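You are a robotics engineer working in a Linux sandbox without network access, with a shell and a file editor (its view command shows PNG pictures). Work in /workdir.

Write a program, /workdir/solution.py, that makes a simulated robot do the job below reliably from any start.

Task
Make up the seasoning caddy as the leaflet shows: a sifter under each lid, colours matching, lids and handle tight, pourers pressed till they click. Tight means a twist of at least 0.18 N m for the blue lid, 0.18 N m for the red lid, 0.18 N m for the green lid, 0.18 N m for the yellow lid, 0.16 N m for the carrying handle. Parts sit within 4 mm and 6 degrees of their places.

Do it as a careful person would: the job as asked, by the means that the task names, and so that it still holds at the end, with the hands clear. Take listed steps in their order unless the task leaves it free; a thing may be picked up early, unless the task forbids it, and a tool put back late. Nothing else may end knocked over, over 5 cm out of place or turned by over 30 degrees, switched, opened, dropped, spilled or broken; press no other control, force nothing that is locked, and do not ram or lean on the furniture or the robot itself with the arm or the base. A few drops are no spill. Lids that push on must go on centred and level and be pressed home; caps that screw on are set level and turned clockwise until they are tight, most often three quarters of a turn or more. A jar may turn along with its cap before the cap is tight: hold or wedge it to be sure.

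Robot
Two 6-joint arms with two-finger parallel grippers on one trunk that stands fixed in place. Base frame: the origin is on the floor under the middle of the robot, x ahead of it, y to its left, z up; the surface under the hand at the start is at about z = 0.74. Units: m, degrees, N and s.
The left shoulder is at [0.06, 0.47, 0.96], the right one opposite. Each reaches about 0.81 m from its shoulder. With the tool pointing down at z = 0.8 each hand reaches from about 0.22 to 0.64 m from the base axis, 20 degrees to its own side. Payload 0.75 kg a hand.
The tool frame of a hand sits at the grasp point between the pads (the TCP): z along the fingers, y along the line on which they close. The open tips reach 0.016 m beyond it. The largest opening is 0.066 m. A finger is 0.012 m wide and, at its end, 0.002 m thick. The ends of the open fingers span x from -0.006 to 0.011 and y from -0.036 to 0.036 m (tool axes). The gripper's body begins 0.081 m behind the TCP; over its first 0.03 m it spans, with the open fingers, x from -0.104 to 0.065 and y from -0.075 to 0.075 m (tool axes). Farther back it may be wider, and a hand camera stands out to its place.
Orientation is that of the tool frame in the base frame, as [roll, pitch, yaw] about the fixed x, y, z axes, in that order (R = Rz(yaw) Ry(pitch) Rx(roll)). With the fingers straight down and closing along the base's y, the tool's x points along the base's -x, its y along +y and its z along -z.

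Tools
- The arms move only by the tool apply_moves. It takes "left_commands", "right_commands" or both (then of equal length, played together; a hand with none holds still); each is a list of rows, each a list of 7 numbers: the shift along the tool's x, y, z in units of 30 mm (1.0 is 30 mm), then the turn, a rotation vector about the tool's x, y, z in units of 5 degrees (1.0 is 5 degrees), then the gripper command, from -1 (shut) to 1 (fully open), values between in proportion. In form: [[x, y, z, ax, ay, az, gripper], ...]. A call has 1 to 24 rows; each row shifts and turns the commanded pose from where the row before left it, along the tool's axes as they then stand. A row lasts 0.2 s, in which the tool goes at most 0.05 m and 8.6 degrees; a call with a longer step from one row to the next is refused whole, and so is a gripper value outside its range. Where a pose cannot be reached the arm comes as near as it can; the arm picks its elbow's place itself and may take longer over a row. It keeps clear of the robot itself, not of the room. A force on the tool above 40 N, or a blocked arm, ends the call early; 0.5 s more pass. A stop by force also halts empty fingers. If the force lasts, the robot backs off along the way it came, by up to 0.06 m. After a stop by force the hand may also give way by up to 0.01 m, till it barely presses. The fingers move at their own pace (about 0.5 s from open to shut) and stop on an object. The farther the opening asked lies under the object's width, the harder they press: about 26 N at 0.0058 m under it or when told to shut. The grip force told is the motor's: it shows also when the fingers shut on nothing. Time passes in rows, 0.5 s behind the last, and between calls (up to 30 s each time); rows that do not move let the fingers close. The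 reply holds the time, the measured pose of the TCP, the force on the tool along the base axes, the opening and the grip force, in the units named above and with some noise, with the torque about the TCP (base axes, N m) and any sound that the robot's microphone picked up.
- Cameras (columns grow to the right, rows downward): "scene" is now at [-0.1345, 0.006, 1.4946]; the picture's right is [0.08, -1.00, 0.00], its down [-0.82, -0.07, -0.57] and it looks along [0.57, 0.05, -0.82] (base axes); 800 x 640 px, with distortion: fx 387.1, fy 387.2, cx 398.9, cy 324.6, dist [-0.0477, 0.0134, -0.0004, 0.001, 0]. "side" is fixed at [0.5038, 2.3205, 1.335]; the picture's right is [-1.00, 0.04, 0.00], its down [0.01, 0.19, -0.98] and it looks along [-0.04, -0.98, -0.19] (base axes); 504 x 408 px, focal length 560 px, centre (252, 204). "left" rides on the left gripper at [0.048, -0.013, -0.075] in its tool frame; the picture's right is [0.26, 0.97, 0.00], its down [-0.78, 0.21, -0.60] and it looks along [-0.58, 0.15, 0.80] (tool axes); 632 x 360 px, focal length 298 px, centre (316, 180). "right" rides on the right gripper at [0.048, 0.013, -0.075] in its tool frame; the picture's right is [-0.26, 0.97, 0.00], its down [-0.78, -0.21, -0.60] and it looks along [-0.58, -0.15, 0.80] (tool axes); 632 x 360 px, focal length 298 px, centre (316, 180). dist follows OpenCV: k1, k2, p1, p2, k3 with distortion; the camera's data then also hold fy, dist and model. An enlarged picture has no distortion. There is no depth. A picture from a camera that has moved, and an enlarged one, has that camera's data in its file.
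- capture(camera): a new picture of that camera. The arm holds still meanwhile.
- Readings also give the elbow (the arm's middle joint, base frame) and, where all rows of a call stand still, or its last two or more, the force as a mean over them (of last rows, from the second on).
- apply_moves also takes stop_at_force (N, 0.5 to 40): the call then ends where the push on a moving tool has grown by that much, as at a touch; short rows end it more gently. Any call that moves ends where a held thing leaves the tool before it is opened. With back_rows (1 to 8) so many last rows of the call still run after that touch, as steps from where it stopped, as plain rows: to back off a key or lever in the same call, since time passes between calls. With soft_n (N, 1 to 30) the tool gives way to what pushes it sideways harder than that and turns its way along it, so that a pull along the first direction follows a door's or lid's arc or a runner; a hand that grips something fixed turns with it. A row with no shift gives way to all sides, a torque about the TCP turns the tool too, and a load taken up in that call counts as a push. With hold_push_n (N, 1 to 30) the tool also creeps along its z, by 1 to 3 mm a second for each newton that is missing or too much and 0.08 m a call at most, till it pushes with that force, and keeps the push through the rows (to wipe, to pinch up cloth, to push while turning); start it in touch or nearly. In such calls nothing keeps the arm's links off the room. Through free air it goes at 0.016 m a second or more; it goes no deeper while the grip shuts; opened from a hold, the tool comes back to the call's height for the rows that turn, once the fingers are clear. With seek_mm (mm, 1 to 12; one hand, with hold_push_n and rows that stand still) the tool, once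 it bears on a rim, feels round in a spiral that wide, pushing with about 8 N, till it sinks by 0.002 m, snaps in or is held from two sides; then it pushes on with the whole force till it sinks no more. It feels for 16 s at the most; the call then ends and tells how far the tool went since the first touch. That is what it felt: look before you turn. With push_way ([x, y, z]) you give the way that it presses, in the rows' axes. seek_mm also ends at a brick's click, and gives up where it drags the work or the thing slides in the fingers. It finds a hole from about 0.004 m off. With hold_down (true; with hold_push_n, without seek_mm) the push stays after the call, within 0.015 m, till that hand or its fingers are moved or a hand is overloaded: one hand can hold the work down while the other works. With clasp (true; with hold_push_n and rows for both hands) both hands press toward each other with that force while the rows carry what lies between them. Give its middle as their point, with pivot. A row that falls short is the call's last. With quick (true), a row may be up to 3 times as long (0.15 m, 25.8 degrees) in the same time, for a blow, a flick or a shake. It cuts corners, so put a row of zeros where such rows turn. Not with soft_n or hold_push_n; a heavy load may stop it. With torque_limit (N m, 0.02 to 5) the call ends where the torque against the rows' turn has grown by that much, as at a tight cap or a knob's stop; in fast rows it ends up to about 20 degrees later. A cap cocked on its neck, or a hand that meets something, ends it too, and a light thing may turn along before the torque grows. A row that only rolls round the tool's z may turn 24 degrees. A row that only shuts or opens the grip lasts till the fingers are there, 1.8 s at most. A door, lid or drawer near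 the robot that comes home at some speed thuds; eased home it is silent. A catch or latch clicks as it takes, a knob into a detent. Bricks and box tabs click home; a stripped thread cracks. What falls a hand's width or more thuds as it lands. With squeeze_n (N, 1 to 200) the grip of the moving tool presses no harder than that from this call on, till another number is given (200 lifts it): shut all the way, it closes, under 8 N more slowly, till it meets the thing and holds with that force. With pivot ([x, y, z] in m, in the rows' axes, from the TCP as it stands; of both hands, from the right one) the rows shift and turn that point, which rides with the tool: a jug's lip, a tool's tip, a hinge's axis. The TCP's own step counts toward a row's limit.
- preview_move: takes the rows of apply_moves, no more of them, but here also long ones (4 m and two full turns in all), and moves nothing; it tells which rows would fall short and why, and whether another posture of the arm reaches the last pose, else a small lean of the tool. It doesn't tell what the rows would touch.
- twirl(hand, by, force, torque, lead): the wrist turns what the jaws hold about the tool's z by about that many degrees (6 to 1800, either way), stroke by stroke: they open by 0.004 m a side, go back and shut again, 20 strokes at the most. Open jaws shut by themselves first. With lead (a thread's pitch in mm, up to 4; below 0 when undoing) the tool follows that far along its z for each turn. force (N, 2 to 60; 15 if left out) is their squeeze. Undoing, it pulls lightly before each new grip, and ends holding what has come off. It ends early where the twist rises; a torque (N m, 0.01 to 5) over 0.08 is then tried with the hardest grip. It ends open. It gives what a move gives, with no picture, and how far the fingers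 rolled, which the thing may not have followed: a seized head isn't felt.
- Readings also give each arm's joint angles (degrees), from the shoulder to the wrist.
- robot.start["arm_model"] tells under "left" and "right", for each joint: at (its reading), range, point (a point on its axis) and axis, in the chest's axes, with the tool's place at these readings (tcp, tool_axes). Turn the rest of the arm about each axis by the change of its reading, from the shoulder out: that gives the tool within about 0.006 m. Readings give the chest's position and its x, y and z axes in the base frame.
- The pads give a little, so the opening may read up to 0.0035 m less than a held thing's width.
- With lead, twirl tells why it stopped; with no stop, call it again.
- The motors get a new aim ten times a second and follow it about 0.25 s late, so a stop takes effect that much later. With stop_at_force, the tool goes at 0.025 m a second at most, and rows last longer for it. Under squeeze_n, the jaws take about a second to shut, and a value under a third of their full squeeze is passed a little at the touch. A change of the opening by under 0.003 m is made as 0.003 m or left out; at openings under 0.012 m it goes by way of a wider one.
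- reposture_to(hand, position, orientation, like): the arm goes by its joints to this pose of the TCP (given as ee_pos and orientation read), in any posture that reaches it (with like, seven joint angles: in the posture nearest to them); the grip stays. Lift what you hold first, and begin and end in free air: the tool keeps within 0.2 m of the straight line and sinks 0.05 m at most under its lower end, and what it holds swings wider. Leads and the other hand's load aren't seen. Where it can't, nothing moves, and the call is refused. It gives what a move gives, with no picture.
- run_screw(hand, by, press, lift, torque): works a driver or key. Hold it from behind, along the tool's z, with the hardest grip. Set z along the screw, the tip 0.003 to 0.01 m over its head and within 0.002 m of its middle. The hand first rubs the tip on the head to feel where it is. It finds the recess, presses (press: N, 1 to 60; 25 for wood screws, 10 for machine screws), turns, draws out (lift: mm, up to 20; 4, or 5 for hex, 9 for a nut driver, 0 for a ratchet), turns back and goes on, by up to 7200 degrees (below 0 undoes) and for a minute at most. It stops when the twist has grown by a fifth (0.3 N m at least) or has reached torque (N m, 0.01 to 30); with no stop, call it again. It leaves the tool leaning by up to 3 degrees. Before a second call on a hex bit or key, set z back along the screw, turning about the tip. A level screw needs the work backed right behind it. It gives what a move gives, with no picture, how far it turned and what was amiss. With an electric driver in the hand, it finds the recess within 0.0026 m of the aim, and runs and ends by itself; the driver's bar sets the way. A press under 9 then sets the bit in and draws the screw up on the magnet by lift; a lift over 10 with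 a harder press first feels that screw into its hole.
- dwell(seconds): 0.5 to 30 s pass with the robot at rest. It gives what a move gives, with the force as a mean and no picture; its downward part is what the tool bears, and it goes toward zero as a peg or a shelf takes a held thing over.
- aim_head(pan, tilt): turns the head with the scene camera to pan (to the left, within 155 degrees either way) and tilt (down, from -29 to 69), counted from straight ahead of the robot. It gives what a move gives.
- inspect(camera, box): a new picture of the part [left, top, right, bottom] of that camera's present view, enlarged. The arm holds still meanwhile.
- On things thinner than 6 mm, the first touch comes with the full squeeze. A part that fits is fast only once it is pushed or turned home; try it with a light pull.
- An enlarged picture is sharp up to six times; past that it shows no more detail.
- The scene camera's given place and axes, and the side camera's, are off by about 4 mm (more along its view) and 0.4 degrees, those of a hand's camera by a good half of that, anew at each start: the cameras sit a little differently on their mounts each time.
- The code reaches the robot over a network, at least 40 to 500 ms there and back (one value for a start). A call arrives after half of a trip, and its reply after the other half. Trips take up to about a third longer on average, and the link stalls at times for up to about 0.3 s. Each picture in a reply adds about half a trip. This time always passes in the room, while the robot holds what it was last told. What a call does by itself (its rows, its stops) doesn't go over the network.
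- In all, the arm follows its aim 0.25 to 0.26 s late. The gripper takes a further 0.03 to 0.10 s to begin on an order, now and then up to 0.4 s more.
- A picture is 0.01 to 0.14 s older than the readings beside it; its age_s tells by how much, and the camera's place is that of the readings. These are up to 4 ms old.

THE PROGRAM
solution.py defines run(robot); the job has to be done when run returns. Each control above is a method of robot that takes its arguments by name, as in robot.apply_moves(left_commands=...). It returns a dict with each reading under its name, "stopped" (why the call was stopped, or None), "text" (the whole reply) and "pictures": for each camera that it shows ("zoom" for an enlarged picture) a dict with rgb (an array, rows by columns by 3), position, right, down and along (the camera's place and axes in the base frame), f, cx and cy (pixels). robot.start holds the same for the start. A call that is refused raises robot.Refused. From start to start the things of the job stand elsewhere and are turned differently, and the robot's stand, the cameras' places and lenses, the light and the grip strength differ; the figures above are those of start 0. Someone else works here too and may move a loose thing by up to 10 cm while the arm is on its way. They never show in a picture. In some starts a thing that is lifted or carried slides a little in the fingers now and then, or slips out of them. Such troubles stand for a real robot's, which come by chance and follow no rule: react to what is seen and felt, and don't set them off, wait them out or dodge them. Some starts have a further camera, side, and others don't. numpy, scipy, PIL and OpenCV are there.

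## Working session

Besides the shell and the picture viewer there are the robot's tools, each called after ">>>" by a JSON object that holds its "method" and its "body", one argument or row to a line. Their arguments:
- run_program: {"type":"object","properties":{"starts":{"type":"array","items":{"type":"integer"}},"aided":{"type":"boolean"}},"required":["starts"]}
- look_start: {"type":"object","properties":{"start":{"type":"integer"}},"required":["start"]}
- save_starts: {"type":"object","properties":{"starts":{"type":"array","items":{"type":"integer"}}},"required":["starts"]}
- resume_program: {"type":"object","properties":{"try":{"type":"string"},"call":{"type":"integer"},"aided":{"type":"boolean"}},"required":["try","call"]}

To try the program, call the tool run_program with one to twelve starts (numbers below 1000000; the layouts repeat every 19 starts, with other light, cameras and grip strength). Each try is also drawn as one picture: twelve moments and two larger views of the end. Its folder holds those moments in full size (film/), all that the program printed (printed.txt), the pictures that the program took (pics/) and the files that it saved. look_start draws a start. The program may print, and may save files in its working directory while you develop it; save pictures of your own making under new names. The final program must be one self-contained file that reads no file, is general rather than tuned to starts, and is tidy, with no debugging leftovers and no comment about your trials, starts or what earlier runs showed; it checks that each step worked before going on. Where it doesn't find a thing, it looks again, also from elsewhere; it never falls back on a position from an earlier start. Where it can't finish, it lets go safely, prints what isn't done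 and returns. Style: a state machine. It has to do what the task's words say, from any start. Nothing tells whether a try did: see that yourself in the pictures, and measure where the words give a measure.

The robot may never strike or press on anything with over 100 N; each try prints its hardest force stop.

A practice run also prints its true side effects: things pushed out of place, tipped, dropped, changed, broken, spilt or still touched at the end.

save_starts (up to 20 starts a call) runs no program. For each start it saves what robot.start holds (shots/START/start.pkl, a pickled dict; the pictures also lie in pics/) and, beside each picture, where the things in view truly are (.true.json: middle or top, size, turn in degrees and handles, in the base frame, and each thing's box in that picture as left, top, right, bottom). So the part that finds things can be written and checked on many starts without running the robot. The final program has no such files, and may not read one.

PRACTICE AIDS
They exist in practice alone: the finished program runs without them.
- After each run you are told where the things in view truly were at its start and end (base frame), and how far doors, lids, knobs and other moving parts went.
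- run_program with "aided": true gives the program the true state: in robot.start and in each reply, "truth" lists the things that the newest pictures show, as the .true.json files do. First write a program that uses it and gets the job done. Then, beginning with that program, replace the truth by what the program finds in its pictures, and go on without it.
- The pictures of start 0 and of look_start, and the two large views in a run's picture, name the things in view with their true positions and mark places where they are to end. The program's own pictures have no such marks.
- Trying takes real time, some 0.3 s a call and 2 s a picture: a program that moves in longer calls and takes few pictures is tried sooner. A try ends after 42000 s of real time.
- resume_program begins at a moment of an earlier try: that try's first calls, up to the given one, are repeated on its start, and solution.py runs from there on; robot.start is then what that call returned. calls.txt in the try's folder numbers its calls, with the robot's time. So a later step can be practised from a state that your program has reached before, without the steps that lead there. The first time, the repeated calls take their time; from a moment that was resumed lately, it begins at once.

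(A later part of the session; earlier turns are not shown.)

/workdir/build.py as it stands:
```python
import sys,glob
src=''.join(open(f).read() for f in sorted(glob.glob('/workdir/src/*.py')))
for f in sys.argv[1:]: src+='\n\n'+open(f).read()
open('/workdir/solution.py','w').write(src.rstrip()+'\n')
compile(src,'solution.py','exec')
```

```bash
cd /workdir && python3 build.py && python3 lint.py; wc -l src/* solution.py; ls runs | tail -20; diff -r src old/src_060 && echo same
```

```text
unused arg edges eye 639
default never used send openings
    25 src/00_head.py
    88 src/10_geom.py
   245 src/20_arm.py
   231 src/30_view.py
   140 src/40_caddy.py
   286 src/45_parts.py
   315 src/50_hand.py
   156 src/55_world.py
   387 src/60_plan.py
   153 src/70_eye.py
   518 src/80_job.py
  2544 solution.py
  5088 total
057_start9
058_start59
058_start60
058_start62
058_start64
058_start67
058_start68
058_start69
059_start70
059_start71
059_start72
059_start73
059_start74
059_start75
062_start1
062_start10
062_start13
062_start16
062_start2
062_start6
same
```

```bash
cd /workdir && cat src/45_parts* src/70_eye*
```

```text
# ---------------------------------------------------------------- parts

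def profile(*corners):
    """The outline of a turned piece from its foot up, given as (radius, height) in mm."""
    return 0.001 * np.array(corners, float).T


# The room that each kind of part takes up.
BULK = {
    "jar": profile((23, 0), (23, 52), (18.5, 56), (18.5, 70)),
    "cruet": profile((22, 0), (22, 72), (12, 90), (12, 104)),
    "holder": profile((15, 0), (15, 61)),
    "sifter": profile((18.7, 0), (18.7, 10)),
    "lid": profile((23.3, 0), (23.3, 22.6)),
    "pourer": profile((7, 0), (7, 8.9), (13, 9), (13, 20), (11, 22), (4, 22.1), (2.5, 40)),
    "handle": profile((7, 0), (7, 117.9), (9, 118), (17, 124), (17, 142), (13, 146)),
    "sleeve": profile((11.5, 0), (11.5, 23)),
    "stud": profile((11, 0), (11, 2), (4, 2.1), (4, 17)),
}
# The pieces of it that a camera makes out, with their colour (None: the part's own).
LOOKS = {
    "jar": [(None, profile((23.3, 19.8), (23.3, 45.9)))],
    "cruet": [(None, profile((22.3, 23.6), (22.3, 49.8)))],
    "holder": [("steel", profile((15, 0), (15, 57))), ("steel", profile((13, 60.5), (0, 60.5))),
               ("black", profile((3, 60.6), (0, 60.6)))],
    "sifter": [(None, profile((18.5, 9.8), (0, 9.8))), ("steel", profile((0, 0), (18.7, 0), (18.7, 9.8), (0, 9.8)))],
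    "lid": [(None, profile((0, 0), (23.3, 0), (23.3, 22.6), (0, 22.6))), ("steel", profile((22.8, 22.6), (0, 22.6)))],
    "pourer": [(None, profile((0, 0), (5.5, 0), (7, 1.5), (7, 9), (13, 9), (13, 20))),
               ("steel", profile((4, 22), (2.5, 40), (0, 40))), ("steel", profile((13, 20), (11, 22), (0, 22))),
               ("steel", profile((0, 0), (5.5, 0), (7, 1.5), (7, 9)))],
    "handle": [(None, profile((9, 118), (17, 124), (17, 142), (13, 146), (0, 146))),
               ("steel", profile((0, 0), (7, 0), (7, 118))), ("steel", profile((13, 146), (0, 146)))],
}
# Further pieces by which a fallen part's foot is told from its top.
ENDS = {
    "jar": [("steel", profile((0, 0), (23, 0), (23, 52), (18.5, 56), (18.5, 65), (16, 70), (0, 70)))],
    "cruet": [("steel", profile((0, 0), (22, 0), (22, 72), (10, 88), (10, 104), (0, 104)))],
    "sifter": [("steel", profile((0, 0), (16.2, 0))), (None, profile((0, 0), (18.5, 0))),
               ("steel", profile((1.3, 9.8), (0, 9.8)))],
    "lid": [("steel", profile((0, 0), (19.3, 0))), ("steel", profile((0, 0), (22.8, 0)))],
}
# The kinds that may rest on their sides.
LYING = ("pourer", "handle")
# The contrast from which a part counts as seen, and from which it does in the hand.
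PLAIN, FAINT = 0.42, 0.36
# The match from which a part counts as found; grey ones have more look-alikes.
SURE = {"jar": 0.55, "cruet": 0.56, "lid": 0.55, "handle": 0.55, "holder": 0.62, "pourer": 0.66, "sifter": 0.7}
# The evidence from which a part counts as found fallen.
AMPLE = 8


class Part(Outlined):
    """A turned part: where the middle of its foot is, and its axis from there to its top."""
    fallen = False

    def __init__(self, kind, colour, p=(0, 0, 0), axis=UP):
        self.kind, self.colour = kind, colour
        self.p, self.axis = np.array(p, float), unit(axis)
        self.radius, self.height = BULK[kind].max(1)

    def __str__(self):
        return self.kind if self.colour in ("steel", "white", "wood") else f"{self.colour} {self.kind}"

    @property
    def middle(self):
        return self.at(self.height / 2)

    @property
    def mark(self):
        """The middle of the piece by which it is best made out."""
        return self.at(LOOKS[self.kind][0][1][1].mean())

    @property
    def upright(self):
        return self.axis[2] > 0.7

    def oddness(self):
        """How unlikely it is to rest with this axis, from 0 to 1."""
        return 0.0 if self.upright else abs(self.axis[2])

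    def shows_in(self, view):
        """Whether a view shows it just here surely enough for it to count as found."""
        return self.match(view) > SURE[self.kind]

    def at(self, height):
        return self.p + height * self.axis

    def posed(self, p, axis=UP, height=0.0):
        """The same part with this axis, and with the point at this height on it at p."""
        return type(self)(self.kind, self.colour, p - height * unit(axis), axis)

    def shifted(self, shift):
        return self.posed(self.p + shift, self.axis)

    def turned(self, R, height):
        """The same part turned about the point at this height on its axis."""
        return self.posed(self.at(height), R @ self.axis, height)

    def pointing(self, axis):
        """The same part turned about its mark to have this axis."""
        return self.posed(self.mark, axis, norm(self.mark - self.p))

    def laid(self, point, axis):
        """The same part with this axis, at rest on a floor with its mark over a point of it."""
        part = self.pointing(axis)
        return part.shifted(point - at_height(part.mark, part.rings()[..., 2].min()))

    def into(self, p, R):
        """The same part in the frame at p with the axes R."""
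        return self.posed((self.p - p) @ R, self.axis @ R)

    def out_of(self, p, R):
        """The same part, which is given in the frame at p with the axes R, in the base frame."""
        return self.posed(p + R @ self.p, R @ self.axis)

    def holds(self, points, shape, margin=0.0):
        """Whether points lie within a profile of the part, grown by a margin."""
        d = points - self.p
        z = d @ self.axis
        r = np.sqrt(np.maximum(np.sum(d * d, -1) - z * z, 0))
        radii, heights = shape
        return (r < np.interp(z, heights, radii) + margin) & (z > heights[0] - margin) & (z < heights[-1] + margin)

    def rings(self, step=1.0, count=16):
        """Rings of points on its surface, at each corner of its bulk and at most a step apart."""
        radii, heights = BULK[self.kind]
        z = np.union1d(heights, np.arange(0, self.height, step))
        ring = heading(np.arange(count) * 2 * np.pi / count) @ between(UP, self.axis).T
        return self.p + z[:, None, None] * self.axis + np.interp(z, heights, radii)[:, None, None] * ring

    def hide_in(self, view):
        for pair in itertools.pairwise(self.rings()):
            view.hide(np.vstack(pair), 3)

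    def edges(self, eye):
        sight = eye - self.p
        height = sight @ self.axis
        u = unit(sight - height * self.axis)
        v, away = np.cross(self.axis, u), max(sight @ u, 1e-6)
        groups = []
        for colour, shape in LOOKS[self.kind] + (ENDS.get(self.kind, []) if self.fallen else []):
            rows = []
            r, z = shape
            dr, dz = unit(np.diff(shape).T).T
            for k in np.nonzero(r)[0]:
                angles = np.linspace(0, 2 * np.pi, int(12 + 1700 * r[k]), endpoint=False)
                out = np.outer(np.cos(angles), u) + np.outer(np.sin(angles), v)
                # A rim shows as an outline where just one of the faces that meet there faces the eye.
                below, above = ((dz[j] * (away * np.cos(angles) - r[k]) - dr[j] * (height - z[k])) / norm(sight)
                                if 0 <= j < len(dr) else -np.ones_like(angles) for j in (k - 1, k))
                least = 0.01 if 0 < k < len(dr) else 0.15
                for j, way, own, other in ((k - 1, -1, below, above), (k, 1, above, below)):
                    rows += [(self.at(z[k]) + r[k] * o, way * (dr[j] * o + dz[j] * self.axis), np.cross(self.axis, o))
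                             for o in out[(own > least) & (other < 0)]]
            for k in np.nonzero(dz > 0.1)[0]:
                slope = dr[k] / dz[k]
                c = (r[k] + slope * (height - z[k])) / away
                for o in [c * u + side * np.sqrt(1 - c * c) * v for side in (1, -1)] if abs(c) < 1 else []:
                    rows += [(self.at(z[k] + h) + (r[k] + slope * h) * o, -o, dr[k] * o + dz[k] * self.axis)
                             for h in np.arange(0.001, z[k + 1] - z[k], 0.0025 * norm(sight) / away)]
            if not rows:
                continue
            points, inward, along = np.array(rows).transpose(1, 0, 2)
            shown = np.ones(len(points), bool)
            if self.kind in LYING or self.fallen and len(r) > 5:
                to_eye = unit(eye - points)
                outward = unit(np.cross(to_eye, along))
                outward *= -np.sign(np.sum(outward * inward, 1))[:, None]
                run = np.arange(-0.04, 0.04, 0.001)
                rays = (points + 0.0008 * outward)[:, None] + to_eye[:, None] * run[:, None]
                whole = BULK[self.kind] if self.kind in LYING else shape
                shown = ~np.any(self.holds(rays, shape) | self.holds(rays, whole) & (run > 0), 1)
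            if shown.any():
                groups.append((points[shown], inward[shown], along[shown], colour or self.colour))
        return groups


class Fallen(Part):
    """A part that has been dropped or knocked over, and may lie any way."""
    fallen = True

    def oddness(self):
        if self.kind == "sifter":
            return norm(self.axis[:2])
        return max(-self.axis[2], 0.0) if self.height > 2 * self.radius else 0.0

    def shows_in(self, view):
        return super().shows_in(view) and self.evidence(view) > AMPLE


def width_at(part, height):
    return 2 * np.interp(height, *BULK[part.kind][::-1])


def fit_part(view, part, shift, lean, reaches=(0.003, 0.002, 0.001, 0.001)):
    """Fits a part's pose to its edges in a view.

    The columns of shift and lean span how far its middle is expected to be off and turned.
    """
    first, x = part, np.zeros(6)

    def moved(x):
        return first.posed(first.middle + shift @ x[:3], rot(lean @ x[3:]) @ first.axis, first.height / 2)

    for reach in reaches:
        pixels = max(2.0, reach * view.scale(first.middle))
        points, found, normal, _ = part.trace(view, pixels)

        def residual(x):
            now = moved(x)
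            turn = between(part.axis, now.axis)
            return misfit(view, now.p + (points - part.p) @ turn.T, found, normal) * min(1.0, 3 / pixels), x
        x = gauss_newton(residual, x, 2, 0.6)
        part = moved(x)
    return part


def resting_poses(part, point, yaws):
    """Ways in which a part may rest with its thickest place over a point of the floor."""
    if part.fallen:
        tilts = np.array([0, 22, 45, 68, 112, 135, 158, 180]) * DEG
        tilted = [np.cos(tilt) * UP + np.sin(tilt) * heading(yaw) for tilt in tilts
                  for yaw in np.linspace(0, 2 * np.pi, 1 + int(16 * np.sin(tilt)), endpoint=False)]
        return [part.laid(point, axis) for axis in [*heading(yaws), *tilted]]
    if part.kind == "pourer":
        return [part.posed(point + part.radius * UP, heading(yaw), 0.015) for yaw in yaws] + [part.posed(point)]
    if part.kind == "handle":
        return [part.posed(point + part.radius * UP, heading(yaw) + 0.04 * UP, 0.133) for yaw in yaws]
    return [part.posed(point)]


def fit_resting(view, part):
    """Fits the pose of a part that is known to rest on a floor."""
    if part.fallen:
        return fit_part(view, part, 0.005 * np.eye(3), 8 * DEG * np.eye(3), (0.004, 0.003, 0.002, 0.001, 0.001))
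    if not part.upright:
        lean = np.stack([5 * DEG * UP, 3 * DEG * np.cross(part.axis, UP), 0 * UP], 1)
        return fit_part(view, part, np.diag([0.004, 0.004, 0.001]), lean)
    return fit_part(view, part, np.diag([0.004, 0.004, 0.0003]), np.zeros((3, 3)))


def refine_resting(view, part, reach, turns):
    """A resting part fitted to a view, within reach of this pose and, if it lies, turned by one of these angles."""
    starts, fits = [part], []
    if part.kind == "pourer" and not part.upright:
        # A pourer may rest tipped onto its spout or its plug, or be propped up by a tray's rim.
        starts = [part.posed(part.at(0.015), heading(bearing(part.axis)) + np.tan(tip * DEG) * UP, 0.015)
                  for tip in (0, -13, 13, -28, 31)]
    for start in starts:
        poses = [start] if start.upright else [start.turned(rot_z(turn), norm(start.mark - start.p)) for turn in turns]
        fits.append(fit_resting(view, search(view, poses, reach, 0.0015)))
    if part.fallen:
        fits.append(fit_resting(view, fits[0].pointing(-fits[0].axis)))
    return likeliest(view, fits)


def likeliest(view, poses):
    """Of some resting poses of a part, the one for which a view bears out most edges; an odd one needs more."""
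    return max(filter(None, poses), key=lambda pose: pose.evidence(view) - 15 * pose.oddness(), default=None)


def find_resting(view, part, floor):
    """The pose that a view bears out best for a part that rests on one of these floor points; or None."""
    centre = floor.mean(0)
    shifts = floor - centre
    yaws = np.arange(0, 360, 6 if part.kind == "handle" else 20) * DEG
    poses = resting_poses(part, centre, yaws)
    scores = np.zeros((len(poses), len(shifts)))
    colour = blur(likeness(view.rgb, part.colour) * (1 - view.hidden), 0.002 * view.scale(centre))
    for k, pose in enumerate(poses):
        groups = pose.edges(view.p)
        for points, inward, *_ in groups[:1]:
            likely = sample(colour, view.project((points + 0.003 * inward)[::6] + shifts[:, None])).mean(1) > 0.2
            scores[k, likely] = pose.contrast(view, shifts[likely], 0.0025, 3)
        if part.fallen:
            # A pose that shows few edges matches more easily by chance.
            scores[k] = (scores[k] - UNSEEN) * np.sqrt(sum(len(group[0]) for group in groups))
    fits, (count, least) = [], (20, 0) if part.fallen else (8, 0.6 * scores.max())
    while len(fits) < count and scores.max() > least:
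        k, j = np.unravel_index(scores.argmax(), scores.shape)
        fits.append(refine_resting(view, poses[k].shifted(shifts[j]), 0.003, yaws[1] * np.array([-0.5, 0, 0.5])))
        similar = [pose.axis @ poses[k].axis > np.cos(25 * DEG) for pose in poses]
        scores[np.ix_(similar, norm(shifts - shifts[j]) < 0.008)] = 0
    return likeliest(view, fits)


# ---------------------------------------------------------------- the scene camera

WORK_AREA = np.array([0.47, 0.07])
SIDES = {"left": 1, "right": -1}
USUAL_SIDE = {"jar": "left", "cruet": "left", "pourer": "left", "holder": "left",
              "sifter": "right", "lid": "right", "handle": "right"}


def turned(kind, x, y, degrees):
    return [kind(x, y, angle * DEG) for angle in degrees]


def follow_caddy(world, view, covering=()):
    """Brings the caddy's pose up to date from a view, if that shows enough of it. False if it is not made out."""
    last, clear = world.caddy, view.without([*world.parts(), *covering])
    if last.in_sight(clear) < 50:
        return True
    world.caddy, share_here = fit_board(clear, last)
    if share_here > 0.65:
        return True
    world.caddy = search_caddy(view.without(covering), last.p, 0.13, last.yaw + np.arange(-60, 61, 2) * DEG)
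    clear = view.without([*world.parts(), *covering])
    moved, share = fit_board(clear, world.caddy, (0.008, 0.006, 0.004, 0.002, 0.001))
    world.caddy = moved if share > 0.65 else last
    return share > 0.65 or share_here > 0.45


def follow_stack(world, view, site):
    """Brings the place of the parts at a site up to date, as far as a view shows one of them."""
    for k in range(len(world.stack(site))):
        part, *above = world.stack(site)[k:]
        clear = view.without([*above, *world.before(part, view.p)])
        found = fit_part(clear, part, np.diag([0.001, 0.001, 0.0005]), np.zeros((3, 3)))
        if found.match(clear) > 0.45:
            world.align(site, found.p)


def refind(world, view, part, reach, doubt=False):
    """A resting part as a view shows it, within reach of where it was; or None. In doubt, it may have fallen over."""
    view, floor = view.without(world.before(part, view.p)), world.floor_round(part.mark, 0.018)
    found = refine_resting(view, part, reach, np.arange(-3, 4) * (2 if part.kind == "handle" else 10) * DEG)
    if part.kind == "pourer" or part.fallen:
        # From one side their ways of resting look much alike, so each view judges that anew.
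        found = likeliest(view, [found, find_resting(view, part, floor)])
    elif doubt:
        standing = Fallen(part.kind, part.colour, found.p, found.axis)
        fallen = find_resting(view, standing, floor) or standing
        needed = max(standing.evidence(view) + 3, AMPLE)
        if fallen.axis @ found.axis < np.cos(20 * DEG) and fallen.evidence(view) > needed:
            found = fallen
    return found if (found.shows_in(view) if found.fallen else found.plainness(view) > PLAIN) else None


def find_missing(world, view, parts, around, reach):
    """Looks for these missing parts on the floor round a point, and notes those that the view shows."""
    view = view.without([*world.parts(), world.sleeve()])
    view.hide(world.leaflet.edges(view.p)[0][0], 3)
    floor = world.floor_round(around, reach)
    floor = floor[world.edge.local(floor)[:, 0] > -0.01]
    if not any(part.fallen for part in parts):
        view.hide(world.caddy.place(box(*zip(-Caddy.HALF, Caddy.HALF), (TABLE - TOP, 0), 1)), 2)
        floor = floor[world.caddy.outside(floor) > 0.005]
    for part in parts:
        for other in world.loose + world.doubtful:
            floor = floor[~other.holds(floor + 0.008 * UP, BULK[other.kind], 0.008)]
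        fits = [find_resting(view, part, floor)]
        if part.kind == "handle":
            fits.append(fit_part(view, part.posed(world.sleeve().p), 0.003 * np.eye(3), np.diag([2, 2, 0]) * DEG,
                                 (0.005, 0.003, 0.002, 0.001)))
        found = likeliest(view, fits)
        if found and found.shows_in(view):
            found.hide_in(view)
            world.loose.append(found)


class Eye:
    """The scene camera, set right by its first view of the caddy."""

    def __init__(self, robot):
        self.robot = robot
        self.wide = self.pose = self.gain = None

    def tile(self, xs, ys, zs=(TABLE, TABLE)):
        """An enlarged view of a box."""
        pixels = self.wide.project(box(xs, ys, zs, 1))
        frame = [*np.maximum(pixels.min(0), 0), *np.minimum(pixels.max(0), self.wide.size)]
        picture = self.robot.inspect(camera="scene", box=[float(v) for v in frame])["pictures"]["zoom"]
        return View(picture, self.pose, self.gain)

    def middle(self, y):
        return self.tile((0.2, 0.76), (y - 0.22, y + 0.22))

    def beside(self, y):
        return self.tile((0.25, 0.7), (y - 0.21, y + 0.21), (TABLE, TABLE + 0.06))

    def find_caddy(self):
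        for pan in (8, -10, 26):
            self.robot.aim_head(pan=pan, tilt=50)
            picture = self.robot.capture(camera="scene")["pictures"]["scene"]
            self.pose, self.wide = None, View(picture, gain=ROOM_GREY / np.median(picture["rgb"].reshape(-1, 3), 0))
            caddy = search_caddy(self.wide, WORK_AREA, 0.25, np.arange(0, 360, 3) * DEG)
            self.gain = BAMBOO / caddy.colour(self.wide)
            view = self.middle(caddy.p[1])
            caddy = fit_board(view, caddy, (0.008, 0.006, 0.004, 0.002))[0]
            view, _, share = register(view, caddy)
            if share > 0.7:
                self.pose = view.p, view.R
                self.wide = View(picture, self.pose, self.gain)
                return caddy
        raise Trouble("the caddy is nowhere to be seen")

    def first_survey(self):
        """Finds the caddy, the trays, the leaflet and the table's edge."""
        world = World(self.find_caddy())
        for side, sign in SIDES.items():
            y = world.caddy.p[1] + 0.31 * sign
            view = self.beside(y)
            tray = search(view, turned(Tray, 0.48, y, range(-8, 9, 2)), 0.09, 0.005, 2)
            world.trays[side] = fit_board(view, tray)[0]
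        x, y = np.mean([tray.p[:2] for tray in world.trays.values()], 0)
        leaflet = search(self.wide, turned(Leaflet, x + 0.2, y, range(-12, 13, 2)), (0.12, 0.15), 0.007)
        world.leaflet = fit_board(self.wide, leaflet, (0.008, 0.005))[0]
        world.edge = search(self.wide, turned(TableEdge, x - 0.22, y, np.arange(-3, 3.1, 0.5)), (0.06, 0), 0.003)
        return world

    def areas(self, world, sides):
        """Views of the table on these sides of the caddy and in the middle, each with the point that it is aimed at."""
        y = np.mean([tray.p[1] for tray in world.trays.values()])
        areas = {side: (self.beside(world.trays[side].p[1]), world.trays[side].p) for side in sides}
        areas["middle"] = self.middle(y), np.array([WORK_AREA[0], y])
        if not follow_caddy(world, areas["middle"][0]):
            raise Trouble("the caddy is not made out")
        for view, _ in areas.values():
            view.hide(world.edge.place(box((-0.2, 0), (-1, 1), (0, 0), 0.1)), 2)
        return areas

    def survey(self, world, sides):
        """Brings the caddy and the loose parts on these sides of it up to date."""
        areas = self.areas(world, sides)
        for part in sorted(world.loose, key=lambda part: part.p[0]):
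            view, centre = min(areas.values(), key=lambda area: abs(area[1][1] - part.p[1]))
            if abs(centre[1] - part.p[1]) < 0.21:
                world.loose.remove(part)
                hidden = part.in_sight(view.without(world.before(part, view.p))) < 0.5 * part.in_sight(view)
                found = part if hidden else refind(world, view, part, 0.006)
                world.loose += [found] if found else []
        for usual in (True, False):
            for side, (view, centre) in areas.items():
                parts = [part for part in world.missing if (USUAL_SIDE[part.kind] == side) == usual]
                parts.sort(key=lambda part: list(USUAL_SIDE).index(part.kind))
                find_missing(world, view, parts, centre, 0.25)
```

```bash
cd /workdir && cat src/80_job*
```

```text
# ---------------------------------------------------------------- the job

PITCH = {"lid": 0.003, "handle": 0.00125}
# In N m: the twist that counts as tight, and what at least is allowed for the friction in the wrist.
TIGHT, LEAST_IDLE_TWIST = 0.18, 0.15
# Downward pushes in N: to seat a part, to keep a jar from turning along, and to make a pourer click.
SEATING_PUSH = 4.0
SCREW_PUSHES = (9.0, 13.0)
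PRESS_PUSHES = (0, 6, 12, 16, 19, 22, 24, 26, 28, 30, 32)
# Where a part is tried again when it has met the rim of its seat.
RETRY_OFFSETS = [np.zeros(3), np.zeros(3), *(0.0013 * heading(np.array([0, 180, 90, 270]) * DEG))]
# How far above its home a cap that has come tight may seem to stand; higher up, it has jammed on its thread.
HOME_TOLERANCE = 0.003
ATTEMPTS = 8


class Job:
    """The state machine. Each state is a method that does its work and returns the next state."""

    def __init__(self, robot):
        self.robot = robot
        self.hands = [Hand(robot, side) for side in SIDES]
        self.eye = Eye(robot)
        self.world = None
        self.steps = list(ASSEMBLY)
        self.source = self.stance = self.seen_near = None
        self.slides = self.searches = 0
        self.failures = Counter()
        self.shaken = False

    def run(self, state):
        while state:
            try:
                state = state()
            except (Trouble, ValueError, self.robot.Refused) as trouble:
                # A ValueError comes from a fit to a picture that shows nothing to fit to.
                print(f"{self.doing()}: {trouble}")
                state = self.recover

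    def doing(self):
        return step_name(*self.steps[0]) if self.steps else "clearing the hands"

    # -- moves that mind the room

    def other(self, hand):
        return self.hands[hand is self.hands[0]]

    def carrier(self):
        return next(hand for hand in self.hands if hand.held)

    def upper_first(self):
        return sorted(self.hands, key=lambda hand: -hand.pose()[0][2])

    def travel(self, hand, q, opening=None):
        """Takes a hand over everything to these joint readings."""
        hand.opening = opening or hand.opening
        other = self.other(hand)
        route = None if q is None else plan_route(hand, Relief(self.world), hand.q, q, max(hand.opening, hand.width),
                                                  other.points(other.q, other.width))
        if route is None:
            raise Trouble(f"no free way for the {hand.name} hand")
        hand.run([q for a, b in itertools.pairwise(route) for q in joint_steps(a, b)])

    def hover(self, stance, point, height):
        """Takes the open hand at least this high over a stance, and returns its view of a point there."""
        self.travel(stance.hand, viewpoint(Relief(self.world), stance, point, height), OPEN)
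        return stance.hand.look()

    def descend(self, stance, p, R, height):
        """Takes a hand to this height over a pose near a stance, and straight down to that pose."""
        hand = stance.hand
        q = hand.solve(p, R, stance.q)
        self.travel(hand, q if q is None else raised(hand, q, p[2] + height), None if hand.held else stance.opening)
        hand.move(p + 0.02 * UP, R)
        hand.settle(p, R)

    def reach(self, stance, part):
        """Takes the open hand down round a part that lies a little off where a stance expects it."""
        self.descend(stance, grasp_point(part, stance.grasp, stance.R), stance.R, clearance(part, stance))

    def park(self, *hands):
        for hand in hands or self.upper_first():
            if not hand.parked():
                self.travel(hand, hand.rest)
                hand.restart(hand.rest)

    # -- looks at the caddy

    def see_caddy(self, hand, view):
        """Brings the caddy's pose up to date from a hand's view. Returns whether it has stayed where it was."""
        last, other = self.world.caddy, self.other(hand)
        covering = ([hand.carried()] if hand.held else []) + ([] if other.parked() else [other])
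        if not follow_caddy(self.world, view, covering):
            raise Trouble(f"the {hand.name} camera does not make out the caddy")
        return norm(self.world.caddy.p - last.p) + 0.15 * abs(wrap(self.world.caddy.yaw - last.yaw)) < 0.008

    def see_work(self, hand):
        """Looks at the part in a hand and at its seat. Returns whether both have stayed where they were."""
        view = hand.look()
        steady = [hand.see_load(view), self.see_caddy(hand, view)]
        follow_stack(self.world, view.without([hand.carried()]), self.steps[0][1])
        return all(steady)

    def see_seated(self, stance):
        """Hovers over a stance, and returns the part of the present step as the camera sees it on its seat; or None."""
        part, site = self.steps[0]
        top, seat = self.world.on_caddy(part.kind, site), SEATS[part.kind]
        view = self.hover(stance, top.mark, clearance(top, stance))
        if not self.see_caddy(stance.hand, view):
            raise Trouble("the caddy has moved")
        view = view.without(self.world.before(top, view.p))
        fits = [fit_part(view, self.world.seat(part, site, height), np.diag([0.0015, 0.0015, 0.003]),
                         np.diag([1, 1, 0]) * DEG, (0.004, 0.003, 0.002, 0.001, 0.001))
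                for height in np.arange(seat.home, seat.rest + 0.007, 0.003)]
        found = max(fits, key=lambda fit: fit.plainness(view) - 5 * abs(fit.p[2] - top.p[2]))
        return found if found.plainness(view) > PLAIN else None

    def sight_top(self, stance):
        """Hovers over a stance, and returns the part of the present step upright where the camera sees it."""
        top = self.see_seated(stance)
        if top is None:
            raise Trouble("it is not seen on its seat")
        top = top.pointing(UP)
        self.world.fit(top, self.steps[0][1])
        return top

    def to_go(self, part):
        """How far the part of the present step stands above its home."""
        return part.p[2] - self.world.caddy.site(self.steps[0][1], SEATS[part.kind].home)[2]

    # -- states: getting ready

    def set_up(self):
        """Takes stock of the table, and calibrates each hand on the caddy."""
        for hand in self.hands:
            hand.swing(hand.rest)
            hand.restart(hand.rest)
        world = self.eye.first_survey()
        self.eye.survey(world, SIDES)
        for hand in self.hands:
            hand.calibrate(world.caddy)
        self.world = world
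        return self.survey

    def survey(self):
        self.park()
        if not self.steps:
            return self.finish
        self.eye.survey(self.world, SIDES if self.world.missing else [USUAL_SIDE[self.steps[0][0].kind]])
        return self.slide

    def slide(self):
        """Draws the caddy to where both hands can work on it."""
        part, site = self.steps[0]
        path = plan_slide(self.world) if self.slides < 8 else None
        hand, pinch, count = plan_pinch(self.world, self.hands, path) if path else (None, None, 0)
        if hand is None:
            return self.check if (part.kind, site) in self.world.fitted else self.fetch
        self.slides += 1
        wall = pinch[0]
        p, R = pinch_pose(path[0], *pinch)
        stance = Stance(0, hand, None, p, R, hand.solve(p, R), wall.width + 0.016)
        if not self.see_caddy(hand, self.hover(stance, p, 0.04)):
            raise Trouble("the caddy has moved")
        self.descend(stance, *pinch_pose(self.world.caddy, *pinch), 0.04)
        hand.close_on(wall.width)
        hand.run(hand.path([pinch_pose(caddy, *pinch) for caddy in path[1:count]]), free=False)
        hand.release(stance.opening)
        self.world.caddy = path[count - 1]
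        hand.rise(0.04)
        return self.survey

    # -- states: bringing a part

    def candidates(self):
        """The loose parts that would do for the present step."""
        wanted = self.steps[0][0]
        return [part for part in self.world.loose if (part.kind, part.colour) == (wanted.kind, wanted.colour)]

    def target(self):
        part, site = self.steps[0]
        return self.world.seat(part, site, SEATS[part.kind].rest)

    def search(self):
        """Looks all over the table for a part that has not been seen standing, and that may have fallen."""
        part = self.steps[0][0]
        for view, spot, reach in self.search_views():
            for wanted in (part, Fallen(part.kind, part.colour)):
                find_missing(self.world, view, [wanted], spot, reach)
                if self.candidates():
                    self.park()
                    return self.fetch
        self.world.doubtful = []
        raise Trouble("it is nowhere to be seen")

    def search_views(self):
        """Views with the spot and the reach to search in each: every other time the scene camera's, then the hands'."""
        self.searches += 1
        if self.searches % 2:
            yield from ((view, spot, 0.25) for view, spot in self.eye.areas(self.world, SIDES).values())
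        for hand in self.hands:
            for spot, q in plan_lookouts(self.world, hand, (self.searches % 3 - 1) * 60 * DEG):
                self.travel(hand, q, OPEN)
                yield hand.look(), spot, 0.16
            self.park()

    def fetch(self):
        """Picks the part up so that the same hand can seat it."""
        if not self.candidates():
            return self.search
        site = self.steps[0][1]
        under = self.world.stack(site)
        if self.shaken and under and all(norm((part.p - under[-1].p)[:2]) > 0.035 for part in self.candidates()):
            # After a failure, what the part goes on is checked once more.
            self.steps.insert(0, (under[-1], site))
            return self.check
        plans = [(plan_transfer(self.hands, Relief(self.world, [part]), part, self.target(), GRIPS[part.kind]), part)
                 for part in self.candidates() if not part.fallen]
        plans = [(*plan, part) for plan, part in plans if plan]
        if not plans:
            return self.relay
        _, stance, _, part = min(plans, key=lambda plan: plan[0])
        return self.place if self.pick(part, stance) else self.fetch

    def relay(self):
        """Moves the part to a spot from which a hand can seat it; stands it up again if it has fallen."""
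        for nudge, part in itertools.product((0, 0.006, 0.012), self.candidates()):
            relief = Relief(self.world, [part])
            relief.pare(part.middle, nudge)
            plan = plan_relay(self.world, self.hands, relief, part, self.target())
            if plan:
                _, pick, drop, spot = plan
                if not self.pick(part, pick):
                    return self.fetch
                if part.fallen:
                    pick.hand.see_load(pick.hand.look())
                self.set_down(drop, spot)
                return self.survey
        # What no hand can take may be a look-alike, so the next search passes it over.
        self.world.doubtful += self.candidates()
        self.world.loose = [part for part in self.world.loose if part not in self.world.doubtful]
        raise Trouble("no hand can bring it")

    def pick(self, part, stance):
        """Takes a part up. False if, seen from near by, it lies so differently that it needs a new plan."""
        hand = stance.hand
        self.park(self.other(hand))
        view = self.hover(stance, part.mark, clearance(part, stance))
        self.world.loose.remove(part)
        found = refind(self.world, view, part, 0.009, doubt=any(part.kind in step for step in self.failures))
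        if found is None:
            raise Trouble(f"the {hand.name} camera does not see it where it was")
        if angle_between(part.axis, found.axis) > (25 if part is self.seen_near else 8) * DEG:
            self.world.loose.append(found)
            if part is self.seen_near:
                raise Trouble("two looks at it do not agree")
            self.seen_near = found
            return False
        stance = stance._replace(R=between(part.axis, found.axis) @ stance.R)
        self.reach(stance, found)
        p = grasp_point(found, stance.grasp, stance.R)
        if hand.pose()[0][2] > p[2] + 0.002:
            # A fingertip stands on a tray's rim, and comes off it as the fingers draw in.
            hand.grip(width_at(part, stance.grasp.height) + 0.002)
            hand.settle(p, stance.R)
        hand.take(found, stance.grasp)
        self.source = found
        hand.rise(0.04)
        hand.check_load()
        return True

    def set_down(self, stance, part):
        """Sets what a hand holds down in the pose of this part, and lets go."""
        hand = stance.hand
        self.descend(stance, *hand.placing(part.p, stance.R, part.axis), 0.035)
        hand.release(stance.opening)
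        self.world.loose.append(part)
        hand.rise(clearance(part, stance))

    def put_away(self, hand):
        """Sets what a hand holds down on a bare spot near by, or else where it came from."""
        relief = Relief(self.world)
        spots = itertools.islice(free_spots(self.world, relief, hand.held, (hand.pose()[0] + self.source.p) / 2), 40)
        options = [(stance, spot) for spot in [*spots, self.source]
                   for stance in stances(hand, relief, spot, hand.grasp, 0.035)[:1]]
        if not options:
            raise Trouble(f"the {hand.name} hand finds no place for the {hand.held}")
        self.set_down(*min(options, key=lambda option: option[0].cost))

    def place(self):
        """Sets the held part into its seat and lets go. Where it meets the rim, it is lifted and tried again."""
        hand, (part, site) = self.carrier(), self.steps[0]
        for offset in RETRY_OFFSETS:
            stance = self.line_up(hand)
            if self.insert(hand, stance.R, offset):
                break
        else:
            raise Trouble("it does not go into its seat")
        seated = hand.carried()
        hand.release(stance.opening)
        self.world.fit(part.posed(at_height(seated.mark, self.target().p[2])), site)
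        hand.rise(clearance(seated, stance))
        self.stance = stance
        return self.check

    def over_seat(self, hand, near, height, offset=0):
        """The tool pose nearest to the axes `near` that holds the part upright at this height in or over its seat."""
        return hand.placing(self.world.seat(*self.steps[0], height).p + offset, near)

    def line_up(self, hand):
        """Holds the part just over its seat, and returns the stance in which to lower it."""
        entry = SEATS[hand.held.kind].entry
        for _ in range(5):
            options = stances(hand, Relief(self.world), self.target(), hand.grasp, 0.03)
            if not options:
                raise Trouble(f"the {hand.name} hand cannot reach its seat")
            stance = min(options, key=lambda stance: stance.cost + 0.2 * norm(stance.q - hand.q))
            self.travel(hand, hand.solve(*self.over_seat(hand, stance.R, entry + 0.016), stance.q))
            if self.see_work(hand):
                hand.move(*self.over_seat(hand, stance.R, entry + 0.008))
                if self.see_work(hand):
                    return stance
        raise Trouble("things keep moving")

    def insert(self, hand, near, offset):
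        """Lowers the held part into its seat. If it does not go in, lifts it again and returns False."""
        seat = SEATS[hand.held.kind]

        def pose(height):
            return self.over_seat(hand, near, height, offset)

        def is_down():
            part = hand.carried()
            off = part.p - self.target().p
            return off[2] < 0.4 * (seat.entry - seat.rest) and norm(off[:2]) < 0.007 and part.axis[2] > np.cos(8 * DEG)

        hand.settle(*pose(seat.entry + 0.004))
        above = pose(seat.entry + 0.014)
        hand.move(*pose(seat.rest - 0.002), step=0.005, free=False)
        if not is_down():
            hand.move(*pose(seat.rest - 0.002), force=-SEATING_PUSH * UP, free=False)
        hand.ease()
        hand.see_load(hand.look())
        if is_down():
            return True
        hand.move(*above, free=False)
        return False

    def check(self):
        """Looks whether the part sits in its seat, if need be from several sides."""
        part, site = self.steps[0]
        found = None
        for stance in itertools.islice(self.viewing_stances(), 3):
            self.park(self.other(stance.hand))
            found, target = self.see_seated(stance) or found, self.target()
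            if found and norm((found.p - target.p)[:2]) < 0.003 and found.p[2] < target.p[2] + 0.003 \
                    and found.axis[2] > np.cos(5 * DEG):
                self.world.fit(part.posed(at_height(found.p, min(found.p[2], target.p[2]))), site)
                self.world.align(site, found.mark)
                return {"lid": self.screw, "handle": self.screw, "pourer": self.press}.get(part.kind, self.step_done)
        del self.world.fitted[part.kind, site]
        self.world.loose += [found] if found else []
        raise Trouble("it does not sit in its seat")

    def viewing_stances(self):
        """The stance that set the part in, if the hand is still there; then others, each unlike those before."""
        part, site = self.steps[0]
        used = [self.stance] if self.stance and not self.stance.hand.parked() else []
        yield from used
        for stance in plan_pick(self.hands, self.at_site(), self.world.on_caddy(part.kind, site), GRIPS[part.kind]):
            if not any(alike(stance.R, other.R) for other in used):
                used.append(stance)
                yield stance

    # -- states: fastening a part

    def at_site(self):
        """The relief without the parts at the present step's site."""
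        return Relief(self.world, [key for key in self.world.fitted if key[1] == self.steps[0][1]])

    def screw(self):
        """Runs a lid or the handle down its thread. The handle comes tight so, as the caddy holds against it."""
        part, site = self.steps[0]
        run = plan_stroke(self.hands, self.at_site(), self.world.on_caddy(part.kind, site))
        if run is None:
            raise Trouble("no hand can turn it")
        self.park(self.other(run[0].hand))
        cap = self.sight_top(run[0])
        for push in SCREW_PUSHES:
            tight = self.turn(run, cap, push, feel=part.kind == "handle")
            cap = self.sight_top(run[0])
            if part.kind == "lid" and self.to_go(cap) < 0.002:
                break
            if tight and self.to_go(cap) < HOME_TOLERANCE:
                return self.step_done
        if part.kind == "handle":
            raise Trouble("it does not come tight")
        return self.tighten

    def tighten(self):
        """One hand holds a jar while the other twists its lid tight."""
        site = self.steps[0][1]
        jar, lid = self.world.on_caddy("jar", site), self.world.on_caddy("lid", site)
        plan = plan_tightening(self.hands, self.at_site(), jar, lid)
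        if plan is None:
            raise Trouble("the hands cannot both reach it")
        _, hold, run = plan
        holder, turner = hold.hand, run[0].hand
        self.park(turner)
        self.reach(hold, jar.posed(at_height(self.sight_top(hold).p, jar.p[2])))
        holder.close_on(width_at(jar, hold.grasp.height))
        holding = holder.q
        tight = self.turn(run, self.sight_top(run[0]), SEATING_PUSH, feel=True)
        self.park(turner)
        holder.run([holding], free=False)
        holder.release(hold.opening)
        holder.rise(clearance(lid, hold))
        if not tight or self.to_go(self.sight_top(hold)) > HOME_TOLERANCE:
            raise Trouble("it does not come tight")
        return self.step_done

    def turn(self, run, cap, push, feel):
        """Turns a cap home, stroke by stroke, and takes the hand off. With feel, returns whether it came tight."""
        hand = run[0].hand
        self.reach(run[0], cap)
        hand.run(hand.path([(grasp_point(cap, stance.grasp, stance.R), stance.R) for stance in run[1:5]]))
        limit = max(hand.twist(), LEAST_IDLE_TWIST) + TIGHT if feel else None
        sinking, over = PITCH[cap.kind] * swept(run) / (2 * np.pi), 0
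        for _ in np.arange(0, max(self.to_go(cap), 0) + (0.0015 if feel else 0.0005), sinking):
            over += hand.stroke(run, cap, push, limit)
            cap = cap.shifted(-np.clip(self.to_go(cap), 0, sinking) * UP)
            if over >= 2:
                break
        self.world.fit(cap, self.steps[0][1])
        hand.rise(clearance(cap, run[0]))
        return over >= 2

    def press(self):
        """Presses a pourer by its collar, with a fingertip on each side of its spout, till it clicks."""
        if any(hand.heard_click for hand in self.hands):
            return self.step_done
        part, site = self.steps[0]
        options = plan_pick(self.hands, self.at_site(), self.world.on_caddy(part.kind, site), PRESS)
        if not options:
            raise Trouble("no hand can press it")
        stance = options[0]
        hand, R = stance.hand, stance.R
        self.park(self.other(hand))
        pourer = self.sight_top(stance)
        # Leaning fingers bear with a corner of their tips.
        p = grasp_point(pourer, stance.grasp, R) - 0.004 * min(stance.grasp.angle / (15 * DEG), 1) * R[:, 0]
        self.descend(stance._replace(opening=0.014), p + 0.004 * UP, R, 0.035)
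        for push in PRESS_PUSHES:
            hand.run(hand.path([(p, R)]), force=-push * UP, free=False)
            if hand.heard_click:
                break
        hand.move(p + 0.01 * UP, R, free=False)
        hand.rise(0.025)
        if not hand.heard_click:
            raise Trouble("it does not click")
        self.sight_top(stance)
        return self.step_done

    def step_done(self):
        print(f"{self.doing()}: done")
        self.steps.pop(0)
        self.searches, self.shaken, self.world.doubtful = 0, False, []
        for hand in self.hands:
            hand.mishaps, hand.heard_click = [], False
        return self.survey

    # -- states: trouble, and the end

    def recover(self):
        """Takes the hands off the work after a failure, and puts back what they hold."""
        self.failures[self.doing()] += 1
        failures, self.shaken = self.failures[self.doing()], True
        if failures > ATTEMPTS + 2:
            return self.give_up
        for hand in self.upper_first() if self.world else []:
            if hand.held and not hand.has_load():
                if norm((hand.carried().p - self.target().p)[:2]) < 0.02:
                    # It may have dropped into its seat, which is checked next.
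                    self.world.fit(self.target(), self.steps[0][1])
                hand.held = None
            if not hand.parked():
                hand.mishaps.append(hand.pose()[1])
                hand.withdraw()
            if hand.held:
                self.put_away(hand)
            self.park(hand)
            hand.restart(hand.rest)
        if failures >= ATTEMPTS:
            return self.give_up
        return self.survey if self.world else self.set_up

    def give_up(self):
        """Lowers whatever a hand still holds onto what lies under it, lets go, and tells what is left."""
        for hand in self.hands:
            with contextlib.suppress(Trouble, self.robot.Refused):
                if hand.held:
                    points = hand.points(hand.q, hand.width)
                    room = np.min(points[:, 2] - Relief(self.world).under(points, 0.002))
                    hand.move(hand.pose()[0] - room * UP, step=0.012)
                    hand.held = None
                if not hand.parked():
                    hand.withdraw()
        print("Not done:", ", ".join(step_name(*step) for step in self.steps) or "clearing the hands")

    def finish(self):
        print("The caddy is made up.")


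def run(robot):
    job = Job(robot)
    job.run(job.set_up)
```

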